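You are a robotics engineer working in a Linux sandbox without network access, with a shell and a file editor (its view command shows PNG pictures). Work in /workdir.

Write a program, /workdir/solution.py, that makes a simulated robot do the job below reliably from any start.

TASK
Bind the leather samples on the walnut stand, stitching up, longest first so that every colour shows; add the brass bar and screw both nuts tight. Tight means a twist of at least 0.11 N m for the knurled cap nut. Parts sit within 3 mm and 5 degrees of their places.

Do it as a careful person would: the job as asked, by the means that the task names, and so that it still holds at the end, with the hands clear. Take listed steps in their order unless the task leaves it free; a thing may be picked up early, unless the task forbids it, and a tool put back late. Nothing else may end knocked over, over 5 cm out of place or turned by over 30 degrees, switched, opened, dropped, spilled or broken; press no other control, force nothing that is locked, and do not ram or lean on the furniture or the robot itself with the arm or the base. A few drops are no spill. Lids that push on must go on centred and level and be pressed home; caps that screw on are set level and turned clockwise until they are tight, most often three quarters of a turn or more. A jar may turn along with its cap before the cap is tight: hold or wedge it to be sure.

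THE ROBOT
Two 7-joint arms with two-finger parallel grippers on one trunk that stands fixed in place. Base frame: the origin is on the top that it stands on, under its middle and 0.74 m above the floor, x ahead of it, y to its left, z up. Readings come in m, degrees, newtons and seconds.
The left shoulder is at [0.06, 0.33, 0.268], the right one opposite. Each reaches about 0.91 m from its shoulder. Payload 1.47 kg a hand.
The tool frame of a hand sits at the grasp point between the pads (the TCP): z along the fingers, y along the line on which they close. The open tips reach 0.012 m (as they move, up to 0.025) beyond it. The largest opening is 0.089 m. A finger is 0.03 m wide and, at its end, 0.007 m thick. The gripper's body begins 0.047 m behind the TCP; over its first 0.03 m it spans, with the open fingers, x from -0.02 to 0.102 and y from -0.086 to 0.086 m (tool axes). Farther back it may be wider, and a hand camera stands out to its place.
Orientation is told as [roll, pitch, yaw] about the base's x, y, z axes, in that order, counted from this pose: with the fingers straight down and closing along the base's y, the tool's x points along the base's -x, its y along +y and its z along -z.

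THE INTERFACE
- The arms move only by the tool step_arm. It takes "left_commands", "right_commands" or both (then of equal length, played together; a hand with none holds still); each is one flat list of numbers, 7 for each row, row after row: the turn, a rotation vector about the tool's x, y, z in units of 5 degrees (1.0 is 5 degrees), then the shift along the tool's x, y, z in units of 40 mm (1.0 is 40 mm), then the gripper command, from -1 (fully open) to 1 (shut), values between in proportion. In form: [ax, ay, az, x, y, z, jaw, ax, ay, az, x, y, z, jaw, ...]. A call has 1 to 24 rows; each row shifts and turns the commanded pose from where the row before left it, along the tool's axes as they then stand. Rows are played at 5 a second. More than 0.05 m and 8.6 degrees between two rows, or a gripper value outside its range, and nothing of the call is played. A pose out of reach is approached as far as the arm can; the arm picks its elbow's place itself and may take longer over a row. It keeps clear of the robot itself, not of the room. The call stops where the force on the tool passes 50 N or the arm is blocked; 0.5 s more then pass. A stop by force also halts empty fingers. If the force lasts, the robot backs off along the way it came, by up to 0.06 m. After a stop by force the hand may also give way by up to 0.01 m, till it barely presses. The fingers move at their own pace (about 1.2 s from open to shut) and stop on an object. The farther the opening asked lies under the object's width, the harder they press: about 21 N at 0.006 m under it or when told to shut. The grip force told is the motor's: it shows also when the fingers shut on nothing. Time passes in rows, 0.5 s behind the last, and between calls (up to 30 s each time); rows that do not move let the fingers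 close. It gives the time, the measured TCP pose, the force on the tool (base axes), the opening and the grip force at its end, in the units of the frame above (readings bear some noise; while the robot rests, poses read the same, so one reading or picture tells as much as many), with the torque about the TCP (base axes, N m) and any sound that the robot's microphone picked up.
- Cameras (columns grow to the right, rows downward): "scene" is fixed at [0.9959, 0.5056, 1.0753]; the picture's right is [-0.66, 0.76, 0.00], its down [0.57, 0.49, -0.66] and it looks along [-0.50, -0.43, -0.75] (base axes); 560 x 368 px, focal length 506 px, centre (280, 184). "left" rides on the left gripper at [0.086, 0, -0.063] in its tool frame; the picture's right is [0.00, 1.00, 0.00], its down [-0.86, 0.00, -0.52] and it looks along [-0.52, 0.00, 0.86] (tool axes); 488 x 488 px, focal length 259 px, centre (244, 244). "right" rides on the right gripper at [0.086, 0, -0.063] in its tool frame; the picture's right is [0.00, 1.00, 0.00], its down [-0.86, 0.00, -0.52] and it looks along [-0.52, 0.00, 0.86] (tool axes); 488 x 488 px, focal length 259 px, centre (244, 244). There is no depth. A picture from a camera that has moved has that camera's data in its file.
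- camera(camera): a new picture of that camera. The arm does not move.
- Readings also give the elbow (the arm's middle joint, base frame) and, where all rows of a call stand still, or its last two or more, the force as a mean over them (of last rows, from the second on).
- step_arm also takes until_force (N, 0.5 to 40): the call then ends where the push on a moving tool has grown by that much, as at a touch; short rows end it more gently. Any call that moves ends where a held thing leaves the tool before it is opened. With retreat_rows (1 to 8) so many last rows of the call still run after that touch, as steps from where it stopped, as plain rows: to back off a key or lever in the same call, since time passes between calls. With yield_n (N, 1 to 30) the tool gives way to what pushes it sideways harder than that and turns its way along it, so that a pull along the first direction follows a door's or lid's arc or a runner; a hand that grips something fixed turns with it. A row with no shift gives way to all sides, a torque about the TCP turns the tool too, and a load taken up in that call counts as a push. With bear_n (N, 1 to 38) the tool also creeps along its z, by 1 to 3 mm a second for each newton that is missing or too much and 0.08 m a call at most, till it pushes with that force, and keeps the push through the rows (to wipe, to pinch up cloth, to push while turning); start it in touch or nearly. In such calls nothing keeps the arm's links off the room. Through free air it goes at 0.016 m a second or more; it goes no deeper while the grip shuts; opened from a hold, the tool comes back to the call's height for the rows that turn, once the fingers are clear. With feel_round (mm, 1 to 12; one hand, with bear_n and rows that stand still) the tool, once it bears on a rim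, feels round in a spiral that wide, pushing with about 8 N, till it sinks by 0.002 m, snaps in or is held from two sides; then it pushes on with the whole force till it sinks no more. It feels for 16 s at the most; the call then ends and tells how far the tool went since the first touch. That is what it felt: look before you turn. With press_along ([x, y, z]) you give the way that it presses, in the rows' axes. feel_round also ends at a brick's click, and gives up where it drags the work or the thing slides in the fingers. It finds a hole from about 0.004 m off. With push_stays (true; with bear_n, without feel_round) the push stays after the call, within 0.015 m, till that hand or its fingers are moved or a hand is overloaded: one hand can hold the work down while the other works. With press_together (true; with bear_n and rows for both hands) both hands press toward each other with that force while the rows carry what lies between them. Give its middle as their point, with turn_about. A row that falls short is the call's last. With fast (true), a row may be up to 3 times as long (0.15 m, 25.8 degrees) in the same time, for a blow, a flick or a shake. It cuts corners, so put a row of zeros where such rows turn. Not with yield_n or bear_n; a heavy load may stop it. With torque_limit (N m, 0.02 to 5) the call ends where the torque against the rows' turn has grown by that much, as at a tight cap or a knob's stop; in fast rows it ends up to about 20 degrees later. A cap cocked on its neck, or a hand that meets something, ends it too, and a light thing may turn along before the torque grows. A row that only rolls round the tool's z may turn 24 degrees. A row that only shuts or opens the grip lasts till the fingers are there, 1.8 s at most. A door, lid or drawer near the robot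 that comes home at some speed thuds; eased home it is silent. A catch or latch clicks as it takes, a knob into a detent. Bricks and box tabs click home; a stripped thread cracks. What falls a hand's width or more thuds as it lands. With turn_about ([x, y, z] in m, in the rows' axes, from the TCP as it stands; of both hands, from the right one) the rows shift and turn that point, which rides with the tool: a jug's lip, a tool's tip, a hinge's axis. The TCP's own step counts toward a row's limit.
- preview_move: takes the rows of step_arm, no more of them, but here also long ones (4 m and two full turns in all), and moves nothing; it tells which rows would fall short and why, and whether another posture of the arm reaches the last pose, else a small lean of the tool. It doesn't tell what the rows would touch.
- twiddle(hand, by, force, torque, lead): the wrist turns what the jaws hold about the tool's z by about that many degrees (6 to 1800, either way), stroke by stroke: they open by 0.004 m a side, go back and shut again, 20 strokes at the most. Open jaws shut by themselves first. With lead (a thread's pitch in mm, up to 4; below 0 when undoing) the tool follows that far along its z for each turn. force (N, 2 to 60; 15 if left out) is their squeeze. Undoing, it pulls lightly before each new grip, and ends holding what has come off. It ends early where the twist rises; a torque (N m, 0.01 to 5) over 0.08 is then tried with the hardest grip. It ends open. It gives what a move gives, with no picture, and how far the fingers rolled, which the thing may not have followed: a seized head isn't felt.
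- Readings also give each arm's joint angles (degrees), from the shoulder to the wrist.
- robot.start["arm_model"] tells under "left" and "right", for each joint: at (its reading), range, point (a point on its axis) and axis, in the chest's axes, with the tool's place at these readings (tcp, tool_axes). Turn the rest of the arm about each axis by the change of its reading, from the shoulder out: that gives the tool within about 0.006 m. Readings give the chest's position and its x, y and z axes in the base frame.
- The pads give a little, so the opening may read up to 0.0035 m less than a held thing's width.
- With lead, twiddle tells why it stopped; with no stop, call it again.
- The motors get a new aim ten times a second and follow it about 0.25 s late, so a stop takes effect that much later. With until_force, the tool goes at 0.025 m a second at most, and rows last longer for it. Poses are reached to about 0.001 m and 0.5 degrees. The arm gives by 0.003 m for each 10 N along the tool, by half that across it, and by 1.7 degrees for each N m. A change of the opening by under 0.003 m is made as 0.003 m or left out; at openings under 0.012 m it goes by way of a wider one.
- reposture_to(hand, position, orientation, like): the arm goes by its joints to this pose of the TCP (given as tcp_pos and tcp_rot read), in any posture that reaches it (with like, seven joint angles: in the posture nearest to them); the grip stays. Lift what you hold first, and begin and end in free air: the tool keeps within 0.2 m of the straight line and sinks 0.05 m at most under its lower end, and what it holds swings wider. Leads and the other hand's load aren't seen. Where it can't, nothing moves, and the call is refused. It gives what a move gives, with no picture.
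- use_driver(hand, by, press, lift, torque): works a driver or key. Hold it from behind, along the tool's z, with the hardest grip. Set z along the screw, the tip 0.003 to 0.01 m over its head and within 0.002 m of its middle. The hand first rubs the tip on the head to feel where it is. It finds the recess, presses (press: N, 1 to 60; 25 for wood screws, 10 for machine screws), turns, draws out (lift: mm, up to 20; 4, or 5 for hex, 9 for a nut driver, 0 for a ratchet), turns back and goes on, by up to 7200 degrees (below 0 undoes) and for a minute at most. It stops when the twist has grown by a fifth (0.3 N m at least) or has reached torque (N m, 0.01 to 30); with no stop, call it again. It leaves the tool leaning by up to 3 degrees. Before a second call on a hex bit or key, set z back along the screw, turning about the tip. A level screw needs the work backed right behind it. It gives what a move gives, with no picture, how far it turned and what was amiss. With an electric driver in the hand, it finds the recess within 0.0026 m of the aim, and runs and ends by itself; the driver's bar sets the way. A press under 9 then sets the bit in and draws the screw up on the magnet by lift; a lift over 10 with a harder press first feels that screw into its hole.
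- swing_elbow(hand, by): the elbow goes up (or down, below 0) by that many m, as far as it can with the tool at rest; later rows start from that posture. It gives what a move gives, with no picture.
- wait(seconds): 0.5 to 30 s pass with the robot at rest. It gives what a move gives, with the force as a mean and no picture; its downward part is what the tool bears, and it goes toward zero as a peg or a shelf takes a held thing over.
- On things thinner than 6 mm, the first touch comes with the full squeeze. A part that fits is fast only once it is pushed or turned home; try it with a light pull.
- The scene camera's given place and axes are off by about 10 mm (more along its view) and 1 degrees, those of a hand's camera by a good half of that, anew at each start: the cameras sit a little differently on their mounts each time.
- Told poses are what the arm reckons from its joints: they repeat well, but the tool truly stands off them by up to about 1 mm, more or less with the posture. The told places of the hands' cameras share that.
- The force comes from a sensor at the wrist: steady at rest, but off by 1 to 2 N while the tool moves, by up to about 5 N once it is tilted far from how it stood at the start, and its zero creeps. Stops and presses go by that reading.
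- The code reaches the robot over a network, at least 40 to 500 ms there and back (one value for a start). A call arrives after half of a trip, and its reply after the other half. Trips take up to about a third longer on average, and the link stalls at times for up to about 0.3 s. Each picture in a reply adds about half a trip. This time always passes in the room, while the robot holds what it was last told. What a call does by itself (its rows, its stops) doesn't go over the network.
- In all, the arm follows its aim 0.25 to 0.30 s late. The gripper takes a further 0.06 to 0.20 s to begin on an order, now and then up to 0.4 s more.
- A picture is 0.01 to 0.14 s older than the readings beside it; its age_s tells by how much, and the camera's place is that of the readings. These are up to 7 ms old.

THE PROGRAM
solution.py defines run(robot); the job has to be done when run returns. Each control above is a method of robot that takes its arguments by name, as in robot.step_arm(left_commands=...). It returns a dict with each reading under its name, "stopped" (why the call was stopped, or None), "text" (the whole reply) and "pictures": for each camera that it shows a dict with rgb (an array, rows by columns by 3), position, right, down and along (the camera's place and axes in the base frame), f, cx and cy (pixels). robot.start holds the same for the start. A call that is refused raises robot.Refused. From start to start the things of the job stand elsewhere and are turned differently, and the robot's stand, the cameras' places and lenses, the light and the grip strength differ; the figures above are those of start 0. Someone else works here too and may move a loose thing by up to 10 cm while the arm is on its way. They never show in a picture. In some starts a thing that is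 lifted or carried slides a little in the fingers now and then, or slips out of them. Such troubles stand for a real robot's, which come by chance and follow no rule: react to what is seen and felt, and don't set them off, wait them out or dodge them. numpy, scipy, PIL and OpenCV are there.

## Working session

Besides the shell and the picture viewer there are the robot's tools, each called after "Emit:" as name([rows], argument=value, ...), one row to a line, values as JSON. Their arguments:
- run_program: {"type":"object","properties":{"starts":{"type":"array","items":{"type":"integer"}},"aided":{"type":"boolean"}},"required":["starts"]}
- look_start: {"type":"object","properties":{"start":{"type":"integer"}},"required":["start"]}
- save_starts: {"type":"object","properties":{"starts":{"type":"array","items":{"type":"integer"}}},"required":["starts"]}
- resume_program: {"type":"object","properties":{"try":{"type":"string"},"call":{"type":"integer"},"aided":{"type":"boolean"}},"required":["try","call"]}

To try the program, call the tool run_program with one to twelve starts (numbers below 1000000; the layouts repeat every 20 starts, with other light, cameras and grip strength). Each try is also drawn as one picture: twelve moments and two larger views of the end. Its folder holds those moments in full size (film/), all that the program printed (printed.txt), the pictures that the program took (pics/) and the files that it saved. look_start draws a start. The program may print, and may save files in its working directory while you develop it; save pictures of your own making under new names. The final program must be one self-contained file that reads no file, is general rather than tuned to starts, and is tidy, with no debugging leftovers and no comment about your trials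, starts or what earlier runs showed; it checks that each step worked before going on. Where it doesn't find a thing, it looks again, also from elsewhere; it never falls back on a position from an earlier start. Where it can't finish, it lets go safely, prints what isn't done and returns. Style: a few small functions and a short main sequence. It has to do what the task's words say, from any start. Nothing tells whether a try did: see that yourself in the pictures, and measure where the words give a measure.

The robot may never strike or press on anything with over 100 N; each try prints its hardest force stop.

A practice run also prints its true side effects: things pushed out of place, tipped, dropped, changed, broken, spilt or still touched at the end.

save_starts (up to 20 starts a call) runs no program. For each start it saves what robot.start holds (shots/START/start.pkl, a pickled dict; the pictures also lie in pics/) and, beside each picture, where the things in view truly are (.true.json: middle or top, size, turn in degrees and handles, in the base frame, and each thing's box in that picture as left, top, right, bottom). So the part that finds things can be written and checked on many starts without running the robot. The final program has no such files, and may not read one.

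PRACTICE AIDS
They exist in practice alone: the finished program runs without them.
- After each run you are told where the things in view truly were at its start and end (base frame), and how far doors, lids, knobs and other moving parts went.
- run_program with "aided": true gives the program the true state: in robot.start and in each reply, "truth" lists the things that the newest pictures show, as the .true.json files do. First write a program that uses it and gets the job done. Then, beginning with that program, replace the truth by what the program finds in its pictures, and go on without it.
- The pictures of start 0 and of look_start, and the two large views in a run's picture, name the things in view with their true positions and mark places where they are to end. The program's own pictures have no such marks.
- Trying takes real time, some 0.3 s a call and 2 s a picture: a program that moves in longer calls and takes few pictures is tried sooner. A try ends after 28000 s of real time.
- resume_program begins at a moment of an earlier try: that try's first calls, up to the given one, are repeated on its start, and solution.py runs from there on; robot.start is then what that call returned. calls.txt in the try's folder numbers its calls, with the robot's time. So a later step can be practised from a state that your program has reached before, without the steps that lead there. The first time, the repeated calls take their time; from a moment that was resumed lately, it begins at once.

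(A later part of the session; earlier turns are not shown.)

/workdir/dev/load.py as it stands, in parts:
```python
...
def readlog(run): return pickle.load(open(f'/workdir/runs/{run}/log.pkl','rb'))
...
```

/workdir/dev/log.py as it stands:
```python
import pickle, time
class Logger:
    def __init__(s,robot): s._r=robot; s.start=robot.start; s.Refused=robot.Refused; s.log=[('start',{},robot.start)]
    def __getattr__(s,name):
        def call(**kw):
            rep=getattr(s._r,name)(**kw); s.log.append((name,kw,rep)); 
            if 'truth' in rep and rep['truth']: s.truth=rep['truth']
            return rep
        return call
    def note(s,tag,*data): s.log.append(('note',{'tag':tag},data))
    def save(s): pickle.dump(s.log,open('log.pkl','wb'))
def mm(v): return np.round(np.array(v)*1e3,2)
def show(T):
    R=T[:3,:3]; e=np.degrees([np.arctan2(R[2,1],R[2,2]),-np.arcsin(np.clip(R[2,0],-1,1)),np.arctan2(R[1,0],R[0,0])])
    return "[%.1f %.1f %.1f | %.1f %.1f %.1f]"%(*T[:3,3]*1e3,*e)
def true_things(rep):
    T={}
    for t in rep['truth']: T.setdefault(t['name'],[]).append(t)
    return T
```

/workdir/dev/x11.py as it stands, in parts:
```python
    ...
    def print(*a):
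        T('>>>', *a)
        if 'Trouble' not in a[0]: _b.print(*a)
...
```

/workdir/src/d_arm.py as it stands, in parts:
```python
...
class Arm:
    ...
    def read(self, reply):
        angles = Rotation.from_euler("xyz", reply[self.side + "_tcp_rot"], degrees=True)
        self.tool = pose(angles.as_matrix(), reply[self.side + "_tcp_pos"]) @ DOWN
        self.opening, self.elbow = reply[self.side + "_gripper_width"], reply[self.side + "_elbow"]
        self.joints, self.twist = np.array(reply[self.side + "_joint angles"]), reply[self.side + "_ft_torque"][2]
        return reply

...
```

```bash
cd /workdir && ls dev; grep -l "st[0-9]*\|bound" dev/x*.py; for f in dev/x8.py dev/x9.py dev/x10.py; do echo "## $f"; cut -c1-160 $f | head -30; done; python - <<'E'
exec(open('/workdir/dev/load.py').read())
L=[x for x in readlog('051_start118') if x[0]!='note']
for i in range(86,119):
    n,kw,r=L[i]
    if 'left_contact_force' in r and n!='preview_move': print(i,n,r['left_tcp_pos'],r['left_contact_force'],r['right_contact_force'], r.get('sound'))
E
```

```text
a_geom.py
b_shapes.py
base0.py
c_view.py
cal.pkl
calls.py
d_arm.py
dist.py
drops.py
dstate.py
e1.py
e2.py
e3.py
e4.py
e5.py
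e6.py
e7.py
fing.py
fset.py
geo.py
geo2.py
geo3.py
geo4.py
hist.py
iktest.py
kin.py
load.py
log.py
m_left.npy
m_right.npy
s1.py
s2.py
sload.py
sset.py
st.py
st_038_start60.py
st_038_start69.py
st_038_start72.py
state.py
stats.py
sum.py
surveys.py
trace.py
v0.py
x1.py
x10.py
x11.py
x12.py
x13.py
x14.py
x2.py
x3.py
x4.py
x5.py
x6.py
x7.py
x8.py
x9.py
dev/x1.py
dev/x10.py
dev/x11.py
dev/x12.py
dev/x13.py
dev/x14.py
dev/x2.py
dev/x3.py
dev/x4.py
dev/x5.py
dev/x6.py
dev/x7.py
dev/x8.py
dev/x9.py
## dev/x8.py
def experiment(robot):
    b = restore(robot)
    b.survey()
    try:
        persist(b, fasten, b.parts[-1]); print('done')
    except Trouble as t: print('failed', t)
    let_go(b)
## dev/x9.py
def experiment(robot):
    S = pickle.loads(STATE); now = robot.wait(seconds=0.5)
    robot.start = dict(now, arm_model=S['model']); robot.log[0] = ('start', {}, robot.start)
    b = Bench(robot); b.stand = shift(0.1594, 0.063) @ turn(z=1); b.boards = S['boards']; b.bound = b.parts[:11]
    for a in b.arms: a.mount = S['mounts'][a.side]
    for nut in b.parts[-2:]:
        T('found', finds_on_post(b, nut)); arm = b.arm
        for sign in (1, -1):
            arm.rest(); idle = arm.twist; arm.clasp(nut.size); seen = []
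            for k in range(14):
                arm.move(arm.aim @ turn(z=sign * 0.7)); seen.append(round(arm.twist - idle, 3))
            print(nut.name, 'cw' if sign > 0 else 'ccw', seen)
            arm.release(); arm.load = None
        arm.back_off()
    let_go(b)
## dev/x10.py
def probe(robot, b, nut, tag):
    finds_on_post(b, nut); arm = b.arm; arm.load = None
    def yaws():
        r = robot.camera(camera=arm.side)
        return [(t['yaw'], t['centre'][2]) for t in r['truth'] if 'nut' in t['name'] or 'stand' in t['name']]
    arm.rest(); idle = arm.twist; arm.clasp(nut.size); before = yaws(); seen = []
    for k in range(12):
        arm.move(arm.aim @ turn(z=0.7)); seen.append(round(arm.twist - idle, 2))
    print(tag, nut.name, 'z %.1f' % (arm.tool[2, 3] * 1e3), seen, before, '->', yaws())
    arm.release(); arm.back_off()
def experiment(robot):
    b = Bench(robot)
    for arm in b.arms[::-1]: arm.reposture()
    for part in b.parts[:-1]: persist(b, fasten if isinstance(part, Nut) else bind, part)
    b.bound.pop(); b.arm.back_off(); probe(robot, b, b.parts[-2], 'alone'); b.bound.append(b.parts[-2])
    persist(b, fasten, b.parts[-1])
    del b.bound[-2:]; b.arm.back_off()
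    for nut in b.parts[-2:]: probe(robot, b, nut, 'both')
    let_go(b)
88 step_arm [0.3666, 0.5872, 0.318] [-0.3, 0.4, 0.3] [0.2, -0.9, 0.3] None
89 step_arm [0.3668, 0.5872, 0.3179] [0.1, 0.1, 0.2] [-0.1, -0.4, 0.1] None
90 step_arm [0.3667, 0.5872, 0.318] [-0.1, 0.4, 0.1] [0.0, -0.1, 0.1] None
91 reposture_to [0.3667, 0.5874, 0.318] [-0.3, 0.4, 0.1] [-0.1, -0.4, 0.0] None
93 reposture_to [0.3667, 0.5873, 0.318] [0.0, 0.1, 0.1] [-0.1, -0.2, 0.0] None
94 reposture_to [0.3952, 0.1124, 0.3182] [-0.4, 0.3, 0.3] [0.1, -0.2, 0.0] None
96 step_arm [0.3954, 0.1128, 0.3182] [-0.4, 0.4, 0.1] [0.0, -0.1, 0.0] None
97 step_arm [0.2045, 0.2309, 0.0607] [0.2, -0.4, -0.4] [0.1, -0.1, -0.3] None
98 step_arm [0.0973, 0.2309, 0.0609] [0.6, -0.5, -0.3] [0.0, -0.3, 0.1] None
99 step_arm [0.0986, 0.2321, 0.0589] [0.6, -0.3, -0.2] [0.1, -0.3, 0.0] None
100 wait [0.0986, 0.2321, 0.0589] [0.5, -0.4, 0.0] [0.0, -0.4, -0.2] None
102 step_arm [0.0986, 0.2321, 0.0589] [0.6, -0.4, -0.3] [0.0, -0.3, -0.1] None
103 step_arm [0.0985, 0.2322, 0.0291] [0.1, -0.4, -0.3] [0.0, -0.6, -0.1] None
104 step_arm [0.0985, 0.2326, 0.0293] [0.3, -0.6, 0.3] [0.0, -0.4, -0.1] None
105 step_arm [0.1057, 0.2139, 0.0497] [0.7, -0.4, -0.1] [-0.1, -0.4, 0.1] None
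107 step_arm [0.1056, 0.2144, 0.056] [0.0, -0.3, -0.7] [-0.2, -0.3, 0.0] None
108 step_arm [0.2987, 0.2627, 0.0711] [0.5, 0.0, 0.0] [0.1, -0.4, -0.1] None
109 step_arm [0.3669, 0.3148, 0.0555] [0.6, 0.6, 0.9] [0.2, -0.5, -0.1] None
110 step_arm [0.3666, 0.3148, 0.049] [0.3, 0.3, 0.7] [0.0, -0.3, -0.1] None
111 step_arm [0.366, 0.3149, 0.0374] [-0.4, 0.3, 1.6] [0.1, -0.4, 0.0] None
112 step_arm [0.366, 0.3149, 0.0374] [-0.2, 0.0, 1.0] [0.0, -0.6, 0.0] None
114 step_arm [0.366, 0.3147, 0.0613] [0.1, 0.3, 0.8] [0.0, -0.5, -0.1] None
115 step_arm [0.3904, 0.2994, 0.0544] [-0.3, 0.4, 0.3] [0.0, -0.4, -0.2] None
116 step_arm [0.3898, 0.2991, 0.0469] [-0.1, 0.5, 0.2] [0.3, -0.4, -0.1] None
117 wait [0.3901, 0.2991, 0.0471] [-0.1, 0.4, 0.2] [0.1, -0.5, 0.0] None
```

```bash
cd /workdir; ls; wc -l src/*.py; cat mk.sh
```

```text
dev
m.png
m2.png
mk.sh
pics
runs
shots
solution.py
src
src_v1
src_v2
src_v3
src_v4
src_v5
src_v6
src_v7
src_v8
src_v9
start0
tab.py
tr.sh
trf.sh
  164 src/a_geom.py
   75 src/b_shapes.py
  122 src/c_view.py
  246 src/d_arm.py
  152 src/e_find.py
  107 src/f_brass.py
  146 src/g_parts.py
  230 src/h_bench.py
  449 src/i_job.py
 1691 total
#!/bin/bash
# dev build: ./mk.sh [extra files]; final build: ./mk.sh final
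cd /workdir
if [ "$1" = final ]; then cat src/*.py > solution.py; else cat src/*.py dev/log.py dev/trace.py "$@" > solution.py; fi
python -c "import solution" && rm -f trace.txt
```

```bash
cd /workdir; cat src/g_parts.py; cat src/i_job.py
```

```text
# ---------------------------------------------------------------- parts

Hold = collections.namedtuple("Hold", "cost pitch pose width")
STANCES = [turn(y=pitch) @ DOWN @ shift(aside, 0, -finger_reach(0)) for pitch, aside in ((0, 0), (0, 0.011), (0, -0.011), (20, 0.013), (40, 0.013))]


class Part:
    """A thing to be bound: frame is where it lies, if that is known, near where it was last, and place where it belongs on the stand."""
    frame, near, lay, tried, misses, slid = None, None, None, False, 0, ()
    rolls, tips = (0,), range(-165, 181, 15)

    def box(self, grown=0.0):
        return self.body.moved(self.frame, grown)

    def gape(self, width):
        """How wide the fingers come down round it; near an arm's foot fully, which keeps their tips off that."""
        return FULLY_OPEN if np.linalg.norm(from_foot(self.box().frame)) < 0.11 else width + PLAY

    def holds(self):
        """Each way to take it between the fingers, with the hand's pose on it."""
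        for (cost, anchor, width), pitch, aside in itertools.product(self.anchors, range(-165, 181, 15), (0, 0.009, -0.009)):
            off_corner = abs(aside - 0.009 * (abs(pitch) > 15))
            depth = self.bites[pitch != 0] - finger_reach(width)
            yield Hold(cost + 120 * off_corner, pitch, anchor @ turn(y=pitch) @ DOWN @ shift(aside, 0, depth), width)

    def pushes(self, middle, bearing):
        """Poses in which the shut fingers stand squarely behind it, to push it along."""
        half, along = self.body.half, abs(turn(z=bearing)[:3, 0] @ middle[:3, :3])
        extent = along @ (half - self.rounding) + np.linalg.norm(along * self.rounding)
        behind = shift(*middle[:3, 3]) @ turn(z=bearing) @ shift(-extent - 0.0125, 0, min(abs(middle[2, :3]) @ half / 3, 0.0025))
        return [behind @ turn(z=yaw) @ stance for yaw in (-90, 90) for stance in STANCES if (along * (extent - 0.008) < half).all()]

    def presses(self, middle):
        return []

    def seat(self, stand, hand):
        """Where the hand, posed so on it, has it in its place; turned as far as may be to keep the camera toward the robot."""
        return min((stand @ self.place @ turn(z=spin) @ hand for spin in self.spins), key=lambda tool: abs(heading(tool @ DOWN)))


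class Plate(Part):
    bites, rounding = (0.004, 0.005), np.array([0.003, 0.003, 0.0025])

    def presses(self, middle):
        """Poses in which the shut fingers stand on its uppermost face, toward the lower edge, to draw it along."""
        upward = abs(middle[2, :3])
        top = carry(middle, np.where(upward == upward.max(), 1, -0.45 * (upward > 0.1)) * np.sign(middle[2, :3]) * self.body.half)
        return [shift(*top) @ turn(z=heading(middle) + yaw) @ stance for yaw in range(0, 360, 45) for stance in STANCES]

    def in_fingers(self, view, frame):
        """Where it hangs in the fingers, as near to where it was gripped as the picture allows."""
        fits = [refit([view], self.outline, frame, slack) for slack in self.slacks]
        frame, support = best((frame, support - 0.1 * rank) for rank, (frame, support) in enumerate(fits))
        if support < 0.3:
            raise Trouble(f"{self.name} has shifted in the fingers")
        return frame

    def is_on(self, stand, view, blockers):
        """Whether its outline shows at its place, with another colour beyond its free end."""
        place = stand @ self.place
        frame, support = refit([view], self.outline, place, (0, 0, 1, 0.001, 0.001, 0.001), blockers)
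        return support > 0.3 and distance(frame, place) < 0.004 and contrast([view], place, self.end) > 0.15


class Sample(Plate):
    spins, thick, slacks = (0,), SAMPLE_THICK, [(1, 5, 1, 0.005, 0.001, 0.003)]
    rolls, tips = (0, 180), range(-75, 76, 15)
    across, grip = SAMPLE_WIDTH, shift(0.115, 0, finger_reach(SAMPLE_WIDTH) - 0.0035) @ DOWN

    def __init__(self, number):
        self.length = self.size = SAMPLE_LENGTHS[number]
        self.end = self.length - HOLE_INSET
        self.name, self.outline = f"sample {number + 1}", sample_outline(self.length)
        self.place = shift(z=STAND_TOP + SAMPLE_THICK * (number + 1))
        self.body = Box(HERE, (-HOLE_INSET, self.end), (-SAMPLE_WIDTH / 2, SAMPLE_WIDTH / 2), (-self.thick, 0))
        middle = min(self.length / 2 - HOLE_INSET, 0.055)
        self.anchors = [(30 * abs(x - middle), shift(x, 0, -0.0025) @ turn(z=yaw), SAMPLE_WIDTH)
                        for x in {middle, 0.002, self.length - 0.03} for yaw in (0, 180)]
        if self.length + PLAY < FULLY_OPEN:
            self.anchors += [(0.3 + 30 * abs(y), shift(middle, y, -0.0025) @ turn(z=yaw), self.length)
                             for y in (0, -0.014, 0.014) for yaw in (90, 270)]

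    def suits(self, hold):
        """Whether the camera sees past the sample to the posts when it is held so."""
        return (hold.pose @ CAMERA)[0, 3] < -0.02

    def confirm(self, views):
        """Forgets where it lay unless it still shows there."""
        if self.frame is not None:
            frame, support = refit(views, self.outline, self.frame, (0, 0, 3, 0.005, 0.005, 0.002))
            self.frame = frame if support - 0.3 * holes_missing(views, frame) > 0.42 else None

    def follow(self, view):
        """Finds it again in a picture from just above, and tells from the seams which way up it is."""
        top = self.frame if tilt(self.frame) < 90 else self.frame @ TURNED_OVER
        top, support = fit_plate([view], self.outline, refit([view], self.outline, top, (1, 1, 3, 0.005, 0.005, 0.005))[0])
        self.frame = top if stitching(view, top, self.length) > STITCHED else top @ TURNED_OVER
        return support - 0.3 * holes_missing([view], top) > 0.38


class Bar(Plate):
    name, spins, thick, size, end = "the bar", (0, 180), BAR_THICK, SAMPLE_WIDTH, BAR_WIDTH / 2
    outline, slacks = staticmethod(bar_outline), [(0.5, 0.7, 0.5, 0.002, 0.0005, 0.0003)] + Sample.slacks
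    anchors = [(0, shift(z=-0.0025) @ turn(z=yaw), BAR_WIDTH if yaw % 180 else SAMPLE_WIDTH) for yaw in (0, 180, 90, 270)]
    across, grip = BAR_WIDTH, shift(z=finger_reach(BAR_WIDTH) - 0.005) @ turn(z=90) @ DOWN
    place = shift(z=STAND_TOP + len(SAMPLE_LENGTHS) * SAMPLE_THICK + BAR_THICK)
    body = Box(HERE, (-BAR_WIDTH / 2, BAR_WIDTH / 2), (-SAMPLE_WIDTH / 2, SAMPLE_WIDTH / 2), (-BAR_THICK, 0))

    def suits(self, hold):
        return hold.width > BAR_WIDTH

    def sightings(self, views, point):
        return [(frame, support) for frame, support in fit_bar(views, point) if support > (0.65 if frame[2, 3] > 0.035 else 0.5)]

    def follow(self, view):
        self.frame, support = refit([view], self.outline, self.frame, (1, 1, 3, 0.003, 0.003, 0.001))
        return support > 0.35


class Nut(Part):
    size, bites, spins, turned = 2 * NUT_RADIUS, (0.005, 0.0065), range(0, 360, 15), 0
    anchors = [(0, shift(z=NUT_HEIGHT / 2) @ turn(z=yaw), 2 * NUT_RADIUS) for yaw in spins]
    across, grip = size, shift(z=finger_reach(size) + 0.0045) @ DOWN
    rounding = np.array([0.008, 0.008, 0.006])
    body = Box(HERE, (-NUT_RADIUS, NUT_RADIUS), (-NUT_RADIUS, NUT_RADIUS), (0, NUT_HEIGHT))

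    def __init__(self, side):
        self.name, self.place = "the second nut" if side > 0 else "the first nut", Bar.place @ shift(y=side * HOLE_Y)

    def suits(self, hold):
        """Whether it stands upright and on the axis that the wrist turns about when it is held so."""
        return np.hypot(*hold.pose[:2, 3]) < 0.001 and tilt(self.frame) < 1

    def sightings(self, views, point):
        self.views = views
        return [(frame, score) for frame, score in [fit_nut(views, point)] if score > 0.28]

    def follow(self, view):
        middle = self.box().frame[:3, 3]
        self.views = self.views[-2:] + [view]
        fresh, _ = fit_nut(self.views, middle)
        turned = self.frame if tilt(inv(self.frame) @ fresh) < 25 else fresh
        self.frame, score = fit_nut([view], middle, pose(turned[:3, :3])[None])
        return score > 0.26


# ---------------------------------------------------------------- picking up and putting down

def inspect_spots(bench, part):
    """Takes a close look at each brass-coloured spot, the likeliest first, until one turns out to be the part."""
    for spot in sorted(bench.spots, key=lambda spot: (spot.frame[2, 3] > 0.035, abs(2 * spot.half.max() - part.size) // 0.015)):
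        found = part.sightings(bench.look_round(spot.frame[:3, 3], part.size), spot.frame[:3, 3])
        part.frame, _ = best(sighting for sighting in found if bench.sunk(part, sighting[0]) < 0.007)
        if part.frame is not None:
            return bench.spots.remove(min(bench.spots, key=lambda other: distance(other.frame, part.box().frame)))


def locate(bench, part):
    """Makes sure of where the part lies; a sample that is missing is looked for all round where it was last."""
    if part.frame is None and isinstance(part, Sample):
        bench.find_samples(bench.look_round(part.near, 0.14, count=4), [part])
    elif part.frame is None:
        inspect_spots(bench, part)
    if part.frame is None:
        raise Trouble(f"{part.name} is not to be seen")
    depth = bench.sunk(part, part.frame)
    if -0.004 < depth < 0.007 and tilt(part.frame) % 179 < 2:
        part.frame = shift(z=depth + 0.0005 * isinstance(part, Nut)) @ part.frame


def backed(tool):
    """The pose from which the fingers go down round a part."""
    return shift(*0.03 * unit((0, 0, 1) - tool[2, 1] * tool[:3, 1])) @ tool


def lift_needed(bench, part, hold):
    """How much higher the hand has to stay to close on the part without touching anything else."""
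    tool, core = part.frame @ hold.pose, part.box(-0.6 * part.body.half * abs(hold.pose[:3, 1]))
    gape = part.gape(hold.width)
    hand = [box for opening in {gape, max(gape - 0.03, hold.width), hold.width} for box in hand_boxes(tool, opening)]
    return max(0, headroom(hand, bench.things(part) + OUT_OF_BOUNDS + [core], 0.0008))


def hand_cost(tool, opening):
    """The cost of a hand that leans, or that comes near the things beside the table."""
    return tilt(tool @ DOWN) / 45 + 2 * (headroom(hand_boxes(tool, opening), MARGINS) > 0)


def grasps(bench, part, holds):
    """Those of the holds that the part's neighbours allow, with their full cost."""
    for hold in holds:
        tool = part.frame @ hold.pose
        if tilt(tool @ DOWN) < 62 and abs(tool[2, 1]) < 0.6:
            lift = lift_needed(bench, part, hold)
            pad = Box(tool, (-0.0135, 0.0135), (0, 0), (0, finger_reach(hold.width)))
            if headroom([pad], [part.box(-part.rounding)]) > lift + 0.0013:
                yield hold._replace(cost=hold.cost + 300 * lift + hand_cost(tool, hold.width))


def plans_to_bind(bench, part):
    """Grasps from which the part can go straight to its place; a nut is first squeezed crosswise to centre it."""
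    found = [[hold] for hold in grasps(bench, part, [hold for hold in part.holds() if hold.pitch == 0 and part.suits(hold)])]
    if isinstance(part, Nut):
        found = [[first, hold] for (first,), (hold,) in itertools.product(found, found) if abs(first.pose[:3, 1] @ hold.pose[:3, 1]) < 0.1]
    return [(holds[-1].cost, [part.frame @ hold.pose for hold in holds] + [part.seat(bench.stand, holds[-1].pose)], holds) for holds in found]


def least_tip(part, hold):
    """How far the part has to be tipped at the least, when it is put down from this hold to fall upright."""
    for tip in sorted(part.tips, key=abs):
        frame = turn(*tip * hold.pose[:3, 1])
        room = lowest(hand_boxes(frame @ hold.pose, hold.width)[:1]) - lowest([part.body.moved(frame)])
        if tilt(frame @ hold.pose @ DOWN) < 62 and room > 2 * part.body.half[2]:
            return abs(tip)
    return 120


def plans_to_shift(bench, part):
    """Grasps from which the part can be put down elsewhere, the more nearly upright the better."""
    return [(hold.cost + least_tip(part, hold) / 10, [part.frame @ hold.pose], [hold]) for hold in grasps(bench, part, part.holds())]


def plan_by_foot(bench, part, opening):
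    """A grasp for a part hard by an arm's foot, which that arm reaches only narrowly and from a plain posture."""
    arm = bench.arms[int(part.frame[1, 3] < 0)]
    bench.take_up(arm)
    bench.park()
    arm.reposture(arm.poised(arm.polar(part.frame[:3, 3])[1] / 2, 180))
    return bench.choose(plans_to_shift(bench, part), opening, narrowly=True)


def squeeze(bench, part, hold):
    """Goes down round the part and closes the fingers on it."""
    arm, tool = bench.arm, shift(z=min(lift_needed(bench, part, hold), 0.015)) @ part.frame @ hold.pose
    if arm.move(backed(tool)):
        arm.lower(tool, force=6, step=0.01)
    if distance(arm.tool, tool) > 0.003:
        raise Trouble(f"something is in the way of the fingers at {part.name}")
    if not arm.clasp(hold.width):
        raise Trouble(f"the fingers did not close on {part.name}")
    off_middle = (inv(arm.tool) @ part.box().frame)[1, 3]
    part.frame = shift(*-off_middle * arm.tool[:3, 1]) @ part.frame


def pick_up(bench, part, holds):
    """Takes the part, unless a last look shows that it lies otherwise than was thought."""
    arm, thought = bench.arm, part.frame
    bench.travel(backed(part.frame @ holds[0].pose), part.gape(holds[0].width))
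    if not part.follow(arm.look().behind(bench.stack())):
        part.frame = None
        raise Trouble(f"{part.name} is not where it was")
    if distance(part.frame, thought) > 0.006 or np.linalg.norm(turn_between(part.frame, thought)) > 5:
        return False
    part.misses += 1
    for hold, following in zip(holds, holds[1:]):
        squeeze(bench, part, hold)
        arm.release()
        arm.back_off()
        bench.travel(backed(part.frame @ following.pose), part.gape(following.width))
    squeeze(bench, part, holds[-1])
    arm.load, arm.held = part, inv(arm.tool) @ part.frame
    part.frame, part.lay, part.misses, part.slid = None, part.frame, 0, ()
    arm.back_off()
    return True


def crowding(bench, part, frame):
    """How closely things stand round the part at this frame, from 0 (nothing near) to 3 (no room)."""
    return sum(headroom([part.body.moved(frame, room * SIDEWAYS)], bench.things(part)) > 0.001 for room in (0.003, 0.015, 0.03))


def rests(bench, part):
    """The poses in which the part can lie on a free pedestal or, if it is of brass, on a board; upright ones cost least."""
    if isinstance(part, Sample):
        places = [box.frame @ shift(*box.half * (along, 0, 1)) @ turn(z=yaw)
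                  for board in bench.boards for box in board.pedestals() for along in (-0.3, 0, 0.3) for yaw in (0, 180)]
    else:
        places = [board.frame @ shift(x, y, BOARD_THICK) @ turn(z=yaw) for board in bench.boards
                  for x in (0.02, 0.06, 0.1) for y in (-0.04, 0.04, 0.07) for yaw in range(0, 360, 30)]
    for place, roll in itertools.product(places, part.rolls):
        frame = place @ shift(z=part.body.half[2]) @ turn(x=roll) @ inv(part.body.frame)
        if (crowded := crowding(bench, part, frame)) < 3:
            yield crowded + 5 * distance(place, MID_TABLE) + roll / 15, frame


def put_down(bench):
    """Lays what the hand holds on a free place, tipped no more than the hold demands, or else back where it lay."""
    arm, part = bench.arm, bench.arm.load
    plans = [(30, [part.lay @ inv(arm.held)], part.lay)]
    for (cost, rest), tip in itertools.product(rests(bench, part), part.tips):
        frame = rest @ turn(*tip * arm.held[1, :3])
        if tilt(frame @ inv(arm.held) @ DOWN) < 62:
            lying, tipped = part.body.moved(rest).corners(), part.body.moved(frame).corners()
            foot = tipped[:, 2] < tipped[:, 2].min() + 0.001
            frame = shift(*(lying - tipped)[foot].mean(0)[:2], lying[:, 2].min() - tipped[:, 2].min()) @ frame
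            tool = frame @ inv(arm.held)
            if headroom(hand_boxes(tool, arm.span), bench.things() + OUT_OF_BOUNDS, -0.001) <= 0:
                plans.append((cost + abs(tip) / 10 + hand_cost(tool, arm.span), [tool], rest))
    plan = bench.choose(plans, arm.span) or bench.choose(plans, arm.span, narrowly=True)
    if not plan:
        raise Trouble(f"there is no place to put {part.name} down")
    bench.travel(shift(z=0.012) @ plan[1][0])
    arm.lower(shift(z=-0.006) @ plan[1][0])
    arm.release()
    if isinstance(part, Sample):
        part.frame = plan[2]
    else:
        bench.spots.insert(0, part.body.moved(plan[2], 0.005 * SIDEWAYS))


def settled(box, things):
    """The box as it comes to lie on the things, its middle as low as they let it."""
    def slanted(slant):
        return box.moved(shift(*box.frame[:3, 3]) @ turn(*slant) @ shift(*-box.frame[:3, 3]))

    lowest_lie = minimize(lambda slant: headroom([slanted(slant)], things), (0, 0), method="Nelder-Mead",
                          options={"initial_simplex": [(0, 0), (5, 2), (-2, 5)], "xatol": 0.5})
    return slanted(lowest_lie.x).moved(shift(z=lowest_lie.fun))


def course(bench, part, middle, bearing):
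    """The poses that the part's middle takes, step by step, when it is slid this way until something stops it."""
    box, step = part.body.moved(middle @ inv(part.body.frame), -0.003 * SIDEWAYS), 0.005 * turn(z=bearing)[:2, 0]
    things = [thing for thing in bench.things() + OUT_OF_BOUNDS + MARGINS if lowest([thing]) < middle[2, 3] + 0.005]
    box = settled(box, things)
    for _ in range(40):
        yield box.frame
        face = box.frame[:3, abs(box.frame[2, :3]).argmax()]
        box = box.moved(shift(*step, max(0, -step @ face[:2] / face[2])))
        if headroom([box], things) > 0.0015 or (box.frame[:2, 3] > np.maximum(SAFE_FROM_EDGE, middle[:2, 3] + 1e-4)).any():
            return
        box = settled(box, things)


def awkwardness(bench, part, middle):
    """How hard the part would be to pick up, with some room to spare, if its middle came to lie so."""
    part = copy.copy(part)
    part.frame = middle @ inv(part.body.frame)
    roomy = (hold._replace(width=hold.width + 0.008) for hold in part.holds() if hold.pitch == 0)
    choices = len(list(itertools.islice(grasps(bench, part, roomy), 6)))
    hemmed_in = max(0, 0.2 - distance(middle, bench.stand @ STAND.frame))
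    remote = 2 * distance(middle, MID_TABLE) + 15 * max(0, 0.2 - np.linalg.norm(from_foot(middle)))
    return (3 + 60 * middle[2, 3] + 12 * hemmed_in) / (1 + choices) + remote + incline(middle) / 60


def slides(bench, part, middle, bearing):
    """The ways to slide the part in this direction: their cost, the fingers' first and last pose, their path and whether they bear down."""
    starts = [(incline(middle) / 25, tool, True) for tool in part.presses(middle)] + [(0.8, tool, False) for tool in part.pushes(middle, bearing)]
    frames, results, free, found = [], [5], range(len(starts)), {}
    for frame in course(bench, part, middle, bearing):
        frames.append(frame)
        if len(frames) % 2 == 0:
            continue
        ways = [shift(*(frame - frames[0])[:3, 3]) for frame in frames]
        climb, level = max(way[2, 3] for way in ways), shift(*ways[-1][:2, 3])
        free = [k for k in free if (starts[k][2] or climb < 0.0015) and bench.is_free((ways[-1] if starts[k][2] else level) @ starts[k][1], 0, 0)]
        if not free:
            break
        if len(ways) > 1:
            results.append(awkwardness(bench, part, frame))
            cost = 0.7 * results[-1] + 0.3 * results[-2] + 4 * abs(distance(level, HERE) - 0.02) + 450 * max(0, climb - 0.001)
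            found.update({k: (cost, ways if starts[k][2] else [HERE, level]) for k in free if k not in found or cost < found[k][0]})
    again = sum(max(0, 1.5 - abs(wrap(bearing - earlier)) / 40) for earlier in part.slid)
    for k, (cost, ways) in found.items():
        extra, tool, bears = starts[k]
        yield cost + extra + again + tilt(tool @ DOWN) / 80, [tool, ways[-1] @ tool], ways, bears


def drag(bench, part):
    """Slides a part that the fingers cannot get round to where they can, bearing on it or pushing it, and looks for it anew."""
    middle, part.frame, part.misses = part.box().frame, None, 0
    walls = [bench.stand] + [board.frame for board in bench.boards]
    bearings = [*heading(middle) + np.arange(0, 360, 15), *(heading(wall) + back for wall in walls for back in (0, 180))]
    plan = bench.choose([way for bearing in bearings for way in slides(bench, part, middle, bearing)], 0.001)
    if not plan:
        raise Trouble(f"{part.name} is out of reach")
    arm, (_, (start, _), ways, bears) = bench.arm, plan
    bench.travel(shift(z=0.025) @ start, 0.001)
    arm.lower(shift(z=-0.005 * bears) @ start, step=0.005)
    options = {"bear_n": 4, "press_along": (-start[2, :3]).tolist()} if bears else {"until_force": 6}
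    arm.move(*(way @ arm.aim for way in ways[1:]), step=0.004, **options)
    part.near = (ways[-1] @ middle)[:3, 3]
    part.slid += (np.degrees(np.arctan2(*ways[-1][1::-1, 3])),)
    arm.back_off()
    bench.park()
    bench.survey()


def fetch(bench, part):
    """Picks the part up; if it lies badly, it is first laid out better."""
    for _ in range(6):
        locate(bench, part)
        opening = part.gape(max(width for _, _, width in part.anchors))
        direct = bench.choose(plans_to_bind(bench, part), opening)
        plan = direct or bench.choose(plans_to_shift(bench, part), opening)
        if not plan and np.linalg.norm(from_foot(part.box().frame)) < NEAR_FOOT + 0.015:
            plan = plan_by_foot(bench, part, opening)
        if not plan or part.misses > 1:
            drag(bench, part)
        elif pick_up(bench, part, plan[2]):
            if direct:
                return
            put_down(bench)
    raise Trouble(f"{part.name} does not come to lie well")


# ---------------------------------------------------------------- binding

NUDGES = 0.001 * np.array([(0, 0), (0, 0), (1, 0), (-1, 0), (0.5, 1), (-0.5, -1), (-0.5, 1), (0.5, -1)])


def hover(bench):
    """Holds the load just before the posts and measures the stand, and a plate in the fingers, in one picture."""
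    arm, part = bench.arm, bench.arm.load
    seat = part.seat(bench.stand, inv(arm.held))
    bench.travel(shift(*-0.03 * seat[:2, 0], POST_TOP + 0.018 - part.place[2, 3]) @ seat)
    view = arm.look()
    if isinstance(part, Plate):
        arm.held = inv(view.tool) @ part.in_fingers(view, view.tool @ arm.held)
    bench.refit_stand(view)
    return part.seat(bench.stand, inv(arm.held))


def thread(bench, plate):
    """Lowers the held plate over the posts and lets go once it is down."""
    arm, over_posts = bench.arm, POST_TOP + plate.thick - plate.place[2, 3]
    for nudge in NUDGES:
        seat = shift(*nudge) @ hover(bench)
        arm.settle(shift(z=over_posts + 0.002) @ seat)
        if arm.lower(shift(z=over_posts - 0.006) @ seat) and arm.lower(shift(z=0.006) @ seat, force=6, step=0.01):
            arm.lower(shift(z=-0.003) @ seat)
        elif plate is bench.bar:
            arm.feel_round(3)
        arm.check_load()
        if (arm.tool - seat)[2, 3] < 0.008:
            return arm.release()
    raise Trouble(f"{plate.name} does not go over the posts")


def shows_in_place(bench, plate):
    """Looks at the stand, a second time if need be, to see whether the plate lies on top of the stack."""
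    for height in (0.115, 0.135):
        tools = [bench.stand @ shift(plate.end) @ turn(z=yaw) @ shift(0.07, 0, height) @ DOWN for yaw in (0, 180)]
        plan = bench.choose([(0, [tool]) for tool in tools], FULLY_OPEN)
        if plan and plate.is_on(bench.stand, bench.look_from(plan[1][0]), bench.posts()):
            return True
    return False


def feels_in_place(bench, part, play=PLAY):
    """Goes down round the part's place on the stand and tells whether the fingers close on it there."""
    plan = bench.choose([(0, [part.seat(bench.stand, part.grip)])], part.across + play)
    if not plan:
        return False
    bench.travel(backed(plan[1][0]), part.across + play)
    bench.refit_stand(bench.arm.look())
    found = bench.arm.lower(part.seat(bench.stand, part.grip), force=6, step=0.01) and bench.arm.clasp(part.across)
    bench.arm.release()
    return found


def square_up(bench):
    """Squeezes the free ends of the long samples into line, for the holes leave them some play."""
    if not feels_in_place(bench, bench.samples[0], 2 * PLAY):
        print("The stack could not be squared up.")


def bind(bench, plate):
    if not (plate.tried and shows_in_place(bench, plate) and (plate is not bench.bar or feels_in_place(bench, plate))):
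        fetch(bench, plate)
        plate.tried = True
        thread(bench, plate)
        if not shows_in_place(bench, plate):
            raise Trouble(f"{plate.name} does not show on the stack")
    plate.frame = None
    bench.bound.append(plate)


def touch_post(arm, above):
    """Lowers the held nut from this pose until it touches; tells at what height."""
    arm.settle(above)
    arm.lower(shift(z=-0.018) @ above)
    arm.check_load()
    return arm.tool[2, 3]


def start_nut(bench, nut):
    """Feels for the post's top beside the bore, then for the place where the nut sinks over it."""
    arm = bench.arm
    for nudge in ((0, 0), (0.003, 0), (-0.003, 0), (0, 0.003)):
        seat = shift(*nudge) @ hover(bench)
        post = seat[2, 3] + POST_TOP - nut.place[2, 3]
        top = touch_post(arm, shift(*0.0035 * seat[:2, 1], post + 0.007 - seat[2, 3]) @ seat)
        arm.move(shift(z=0.003) @ arm.aim)
        top = max(top, touch_post(arm, shift(z=top + 0.003 - seat[2, 3]) @ seat))
        if top < post - 0.006:
            raise Trouble("the post is not where it seemed")
        if top - arm.tool[2, 3] < 0.003:
            arm.feel_round(4)
        arm.check_load()
        if 0.003 <= top - arm.tool[2, 3] < 0.007 and np.hypot(*(arm.tool - seat)[:2, 3]) < 0.009:
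            nut.turned = 0
            return
        arm.move(shift(z=top + 0.008 - arm.aim[2, 3]) @ arm.aim, step=0.005)
    raise Trouble(f"{nut.name} does not go onto its post")


def stroke(arm, nut, goal):
    """Grips the nut and turns it toward the goal; tells whether the twist against that rose far enough."""
    idle, start = arm.twist, arm.tool
    if not arm.clasp(nut.size):
        raise Trouble(f"{nut.name} fell off its post")
    arm.move(goal, torque_limit=FIRM)
    nut.turned += turn_between(start, arm.tool)[2]
    return arm.has_hold() and ("torque" in (arm.stopped or "") or abs(arm.twist - idle) > TIGHT)


def tighten(bench, nut):
    """Runs the nut down stroke by stroke, until it has twice in a row resisted with more than the twist asked for."""
    arm, seat, firm = bench.arm, nut.seat(bench.stand, nut.grip), 0
    middle = pose(seat[:3, :3], arm.tool[:3, 3]) @ turn(z=arm.sense * (arm.winding(seat) - 75))
    for _ in range(45):
        firm = firm + 1 if stroke(arm, nut, middle @ turn(z=STROKE / 2)) else 0
        arm.grip(nut.size + 0.009)
        arm.load = None
        if firm == 2:
            break
        if arm.elbow[0] < WALL + 0.1:
            arm.raise_elbow(middle)
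        middle = middle @ shift(z=min(THREAD_PITCH * STROKE / 360, (middle - seat)[2, 3]))
        arm.move(middle @ turn(z=-STROKE / 2))
    else:
        raise Trouble(f"{nut.name} does not get tight")
    if nut.turned < 900:
        arm.use("twiddle", by=-nut.turned - 360, lead=-1000 * THREAD_PITCH)
        arm.load = nut
        raise Trouble(f"{nut.name} jams high on its post")


def fasten(bench, nut):
    if not (nut.tried and feels_in_place(bench, nut)):
        fetch(bench, nut)
        nut.tried = True
        start_nut(bench, nut)
    tighten(bench, nut)
    bench.bound.append(nut)


# ---------------------------------------------------------------- the job

def let_go(bench):
    """Puts down what the hand still holds and parks the arm."""
    arm = bench.arm
    arm.rest()
    if not (arm.load and arm.has_hold()):
        arm.load = None
        arm.grip(arm.opening + PLAY)
    arm.back_off()
    if arm.load:
        put_down(bench)
    bench.park()


def persist(bench, step, *arguments):
    """Does a step; after trouble it lets go, looks at everything afresh and tries again."""
    for attempt in range(10):
        bench.doubt = min(attempt / 2, 1.5)
        try:
            if attempt:
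                let_go(bench)
            if attempt or not bench.boards:
                bench.survey()
            return step(bench, *arguments)
        except Trouble as trouble:
            reason = trouble
            print(f"Trouble: {reason}.")
    raise reason


def run(robot):
    bench = Bench(robot)
    try:
        for arm in bench.arms[::-1]:
            arm.reposture(arm.home)
        for sample in bench.samples:
            persist(bench, bind, sample)
        persist(bench, square_up)
        persist(bench, bind, bench.bar)
        for nut in bench.nuts:
            persist(bench, fasten, nut)
        print("The samples are bound and both nuts are tight.")
    except Trouble:
        print("Not done:", ", ".join(part.name for part in bench.parts if part not in bench.bound))
    with contextlib.suppress(Trouble):
        let_go(bench)
```

```bash
cd /workdir; cat src/d_arm.py; cat dev/x14.py; ls runs | tail -3
```

```text
# ---------------------------------------------------------------- arms

WALL, NEAR_FOOT = -0.12, 0.135
JOINTS_LOW, JOINTS_HIGH = np.array([(-160, -100, -160, 35, -160, 18), (160, 100, 160, 172, 160, 160)])
SIDEWAYS = np.array([1, 1, 0])


def from_foot(tool):
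    """The level way to the tool from the nearer of the arms' feet."""
    return (tool[:3, 3] - (0.06, np.copysign(0.33, tool[1, 3]), 0)) * SIDEWAYS


def stood_off(tool):
    """The point, drawn round to the front of a near foot, at which the hand has room to turn."""
    away = from_foot(tool)
    share = min(1, np.linalg.norm(away) / 0.21)
    return tool[:3, 3] - away + carry(turn(z=(share ** 2 - 1) * np.degrees(np.arctan2(away[1], away[0]))), away / share)


def leeway(tool):
    """Near an arm's foot, the closer poses that must be in reach too if this one is to be safe."""
    away = from_foot(tool)
    return [shift(*-0.008 * unit(away)) @ shift(z=z) @ tool for z in (0, 0.035) if np.linalg.norm(away) < 0.2]


def swung_up(shoulder, elbow, wrist):
    """Where the elbow stands once it is swung right up."""
    axis = unit(wrist - shoulder)
    middle = shoulder + (elbow - shoulder) @ axis * axis
    return middle + np.linalg.norm(elbow - middle) * unit((0, 0, 1) - axis[2] * axis)


def thinned(path, count):
    """So many poses of the path, chosen to keep its corners."""
    path = np.array(path)
    while len(path) > count:
        one, two = (np.linalg.norm((path[k:] - path[:-k]) * (0.1, 0.1, 0.1, 1), axis=(1, 2)) for k in (1, 2))
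        path = np.delete(path, 1 + np.argmin(one[1:] + one[:-1] - 0.99 * two), 0)
    return path


class Arm:
    def __init__(self, robot, side):
        self.robot, self.side, self.mount = robot, side, CAMERA
        self.sense = 1 if side == "left" else -1
        self.model = {key: np.array(value) for key, value in robot.start["arm_model"][side].items()}
        self.chest = robot.start["chest position"]
        self.shoulder = self.model["point"][0] + self.chest
        self.home = self.poised(40 * self.sense, 40 * self.sense)
        self.read(robot.start)
        self.aim, self.jaw, self.stopped = self.tool, -1.0, None
        self.load, self.held, self.span = None, None, 0.0

    def poised(self, bearing, roll):
        """A pose high over the table in which the elbow stands over the shoulder."""
        return shift(*self.shoulder) @ turn(z=bearing) @ shift(0.4, 0, 0.05) @ turn(z=roll) @ DOWN

    def read(self, reply):
        angles = Rotation.from_euler("xyz", reply[self.side + "_tcp_rot"], degrees=True)
        self.tool = pose(angles.as_matrix(), reply[self.side + "_tcp_pos"]) @ DOWN
        self.opening, self.elbow = reply[self.side + "_gripper_width"], reply[self.side + "_elbow"]
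        self.joints, self.twist = np.array(reply[self.side + "_joint angles"]), reply[self.side + "_ft_torque"][2]
        return reply

    def call(self, control, **arguments):
        try:
            return getattr(self.robot, control)(**arguments)
        except self.robot.Refused as refusal:
            raise Trouble(f"{control} was refused: {refusal}") from None

    def use(self, skill, **arguments):
        """Calls one of the robot's own skills."""
        reply = self.read(self.call(skill, hand=self.side, **arguments))
        self.aim = self.tool
        return reply

    def play(self, control, rows, **options):
        return self.call(control, **{self.side + "_commands": np.ravel(rows).tolist()}, **options)

    def polar(self, point):
        x, y, _ = point - self.shoulder
        return np.array([np.hypot(x, y), np.degrees(np.arctan2(y, x)), point[2]])

    def bearing(self, tool):
        return self.polar(carry(tool, (0, 0, -0.2)))[1]

    def winding(self, tool, middle=180):
        """How far the wrist is rolled from one of its stops; the other lies at 360."""
        return middle + wrap(self.sense * (heading(levelled(tool @ DOWN)) - self.bearing(tool)) - middle)

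    def chain(self, joints):
        """The tool's pose at these joint angles, and a point and the direction of each axis."""
        frame, points, axes = shift(*self.chest), [], []
        for angle, point, axis in zip(joints - self.model["at"], self.model["point"], self.model["axis"]):
            points.append(carry(frame, point))
            axes.append(frame[:3, :3] @ axis)
            frame = frame @ shift(*point) @ turn(*angle * axis) @ shift(*-point)
        return frame @ pose(self.model["tool_axes"].T, self.model["tcp"]), np.array(points), np.array(axes)

    def postures(self, path):
        """Along the path: how far the tool falls short, the joint angles and a point on each axis, as the arm moves them least."""
        joints = self.joints
        tool, points, axes = self.chain(joints)
        for goal in path:
            for _ in range(3):
                rates = np.vstack([np.cross(axes, tool[:3, 3] - points).T, axes.T])
                error = np.r_[(goal - tool)[:3, 3], np.radians(tool[:3, :3] @ turn_between(tool, goal))]
                joints = joints + np.degrees(rates.T @ np.linalg.solve(rates @ rates.T + 1e-5 * np.eye(6), error))
                tool, points, axes = self.chain(joints)
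            yield distance(tool, goal), joints, points

    def strains(self, path, slack):
        """For each pose, by how much the arm passes its limits: of reach, joints, elbow's place and room to the pole and the other arm."""
        for tool, (short, (*joints, roll), points) in zip(path, self.postures(path)):
            links = np.vstack([np.linspace(points[k], points[k + 1], 8) for k in (1, 3, 5)])
            pole, other = (np.hypot(*(links - axis)[:, :2].T).min() for axis in (0, self.shoulder * (1, -1, 1)))
            elbow = WALL - points[3, 0], WALL + 0.06 - swung_up(*points[1::2])[0], 0.33 - points[3, 2]
            lengths = np.array([short - 0.005, *elbow, 0.09 - pole, 0.175 - other])
            yield np.r_[400 * lengths, JOINTS_LOW - joints, joints - JOINTS_HIGH - slack, abs(roll) - 168 - tilt(tool @ DOWN) / 3]

    def comfortable(self, path, slack):
        """Whether the arm stays inside its limits along the path, or at least no farther outside than it is now."""
        allowed = np.maximum(0, next(self.strains([self.tool], slack)) + 1)
        return all((strain <= allowed).all() for strain in self.strains(path, slack))

    def sweep(self, start, goal):
        """Poses that lead round the shoulder to the goal, rolling the way that the wrist allows and not near a foot."""
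        def stops(tool):
            winding = self.winding(tool, self.joints[6] + 180 if tool is self.aim else 180)
            roll = self.bearing(tool) + self.sense * winding
            return [np.r_[self.polar(point), lean(tool @ DOWN), roll] for point in (tool[:3, 3], stood_off(tool))]

        corners = stops(start) + stops(goal)[::-1]
        steps = [step for first, last in zip(corners, corners[1:]) for step in
                 np.linspace(first, last, 1 + int(np.ceil(np.max(abs(last - first) / (0.025, 2.5, 0.025, 6, 6, 6, 7)))))[:-1]]
        return [shift(*self.shoulder[:2]) @ turn(z=bearing) @ shift(radius, 0, z) @ turn(z=-bearing) @ turn(*leaning) @ turn(z=roll) @ DOWN
                for radius, bearing, z, *leaning, roll in steps + corners[-1:]]

    def rows(self, goals, step, angle_step=8.4):
        rows, last = [], self.aim
        for goal in goals:
            angle, way = turn_between(last, goal), goal[:3, 3] - last[:3, 3]
            count = 1 + int(max(np.linalg.norm(way) / step, np.linalg.norm(angle) / angle_step))
            for k in range(count):
                axes = (last @ turn(*angle * k / count))[:3, :3]
                rows.append([*angle / count / 5, *axes.T @ way / count / 0.04, self.jaw])
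            last = goal
        return np.array(rows)

    def can_follow(self, path):
        rows = self.rows(thinned(path, 24), 1, 180)
        return "every row is in reach" in self.play("preview_move", rows)["text"]

    def move(self, *goals, step=0.045, **options):
        """Goes straight from pose to pose; tells whether the last one was reached."""
        rows = self.rows(goals, step)
        for first in range(0, len(rows), 24):
            reply = self.read(self.play("step_arm", rows[first:first + 24], **options))
            self.stopped = reply["stopped"]
            if self.stopped or "out of reach" in reply["text"]:
                self.aim = self.tool
                return False
        self.aim = goals[-1] if distance(goals[-1], self.tool) < 0.0015 else pose(goals[-1][:3, :3], self.tool[:3, 3])
        return True

    def glide(self, path, step=0.045):
        """Like move, but raises the elbow on the way wherever it would come near the wall."""
        near = [points[3, 0] < WALL + 0.08 for _, _, points in self.postures(path)]
        first = near.index(True) if any(near) else len(path)
        if first and not self.move(*path[:first], step=step):
            return False
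        if first == len(path):
            return True
        self.raise_elbow(path[first])
        return self.move(path[first], step=step) and self.glide(path[first + 1:], step)

    def raise_elbow(self, goal):
        """Swings the elbow up, and makes sure that it then keeps off the wall at the goal."""
        self.use("swing_elbow", by=0.1)
        _, _, points = next(self.postures([goal]))
        if points[3, 0] < WALL + 0.03:
            raise Trouble(f"the {self.side} elbow is too near the wall")

    def back_off(self):
        """Draws the hand a little up, and outward if it is near an arm's foot or the elbow is near the wall."""
        away = from_foot(self.aim)
        outward = 0.04 if self.elbow[0] < WALL + 0.045 else np.clip(NEAR_FOOT - np.linalg.norm(away), 0, 0.02)
        self.move(shift(*outward * unit(away)) @ shift(z=0.02) @ self.aim, step=0.02)

    def settle(self, goal):
        self.move(goal)
        self.rest()
        self.move(goal)

    def lower(self, goal, force=3, step=0.002):
        """Goes gently toward the goal until it is there or touches something."""
        return self.move(goal, step=step, until_force=force)

    def feel_round(self, millimetres):
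        """Bears down lightly and circles until the load sinks over a post."""
        self.read(self.play("step_arm", [(0, 0, 0, 0, 0, 0, self.jaw)] * 3, bear_n=4, feel_round=millimetres))
        self.aim = self.tool

    def reposture(self, tool):
        """Goes to the pose by the joints, which brings back the plain elbow-up posture."""
        angles = Rotation.from_matrix((tool @ DOWN)[:3, :3]).as_euler("xyz", degrees=True)
        like = [-self.sense * self.bearing(tool), -15, 0, 120, 0, 75, self.winding(tool) - 180]
        self.use("reposture_to", position=tool[:3, 3].tolist(), orientation=angles.tolist(), like=like)

    def open_to(self, opening):
        self.jaw = float(np.clip(1 - 2 * opening / FULLY_OPEN, -1, 1))

    def grip(self, opening):
        self.open_to(opening)
        self.move(self.aim)

    def clasp(self, span):
        """Closes on a thing of this width; tells whether it is there."""
        self.span = span
        self.grip(span - 0.009)
        return self.has_hold()

    def has_hold(self):
        return abs(self.opening - self.span) < 0.002

    def check_load(self):
        if self.load:
            self.load.near = np.r_[self.tool[:2, 3], 0.02]
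            if not self.has_hold():
                raise Trouble(f"{self.load.name} slipped out of the fingers")

    def release(self):
        self.grip(self.span + PLAY)
        self.load = None

    def rest(self):
        """Lets the arm settle, and draws the reckoned aim toward where the tool truly stands."""
        self.read(self.call("wait", seconds=0.5))
        drift = 0.4 * (inv(self.aim) @ self.tool)[:3, 3]
        self.aim = self.aim @ shift(*drift) @ turn(*0.4 * turn_between(self.aim, self.tool))

    def look(self):
        self.rest()
        return View(self.call("camera", camera=self.side)["pictures"][self.side], self)




def experiment(robot):
    b = Bench(robot)
    for arm in b.arms[::-1]: arm.reposture(arm.home)
    b.survey()
    near = min(b.spots, key=lambda s: np.linalg.norm(from_foot(s.frame)))
    part = b.bar if near.half[0] > 0.02 else b.nuts[1]
    def step(b, part):
        b.spots = sorted(b.spots, key=lambda s: np.linalg.norm(from_foot(s.frame)))
        if part is not b.bar:
            b.spots = [s for s in b.spots if s.half[0] < 0.02][:1] + [s for s in b.spots if s.half[0] >= 0.02]
        fetch(b, part)
    try: persist(b, step, part)
    finally: let_go(b)
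LIMIT = 330
051_start7
051_start87
051_start9
```

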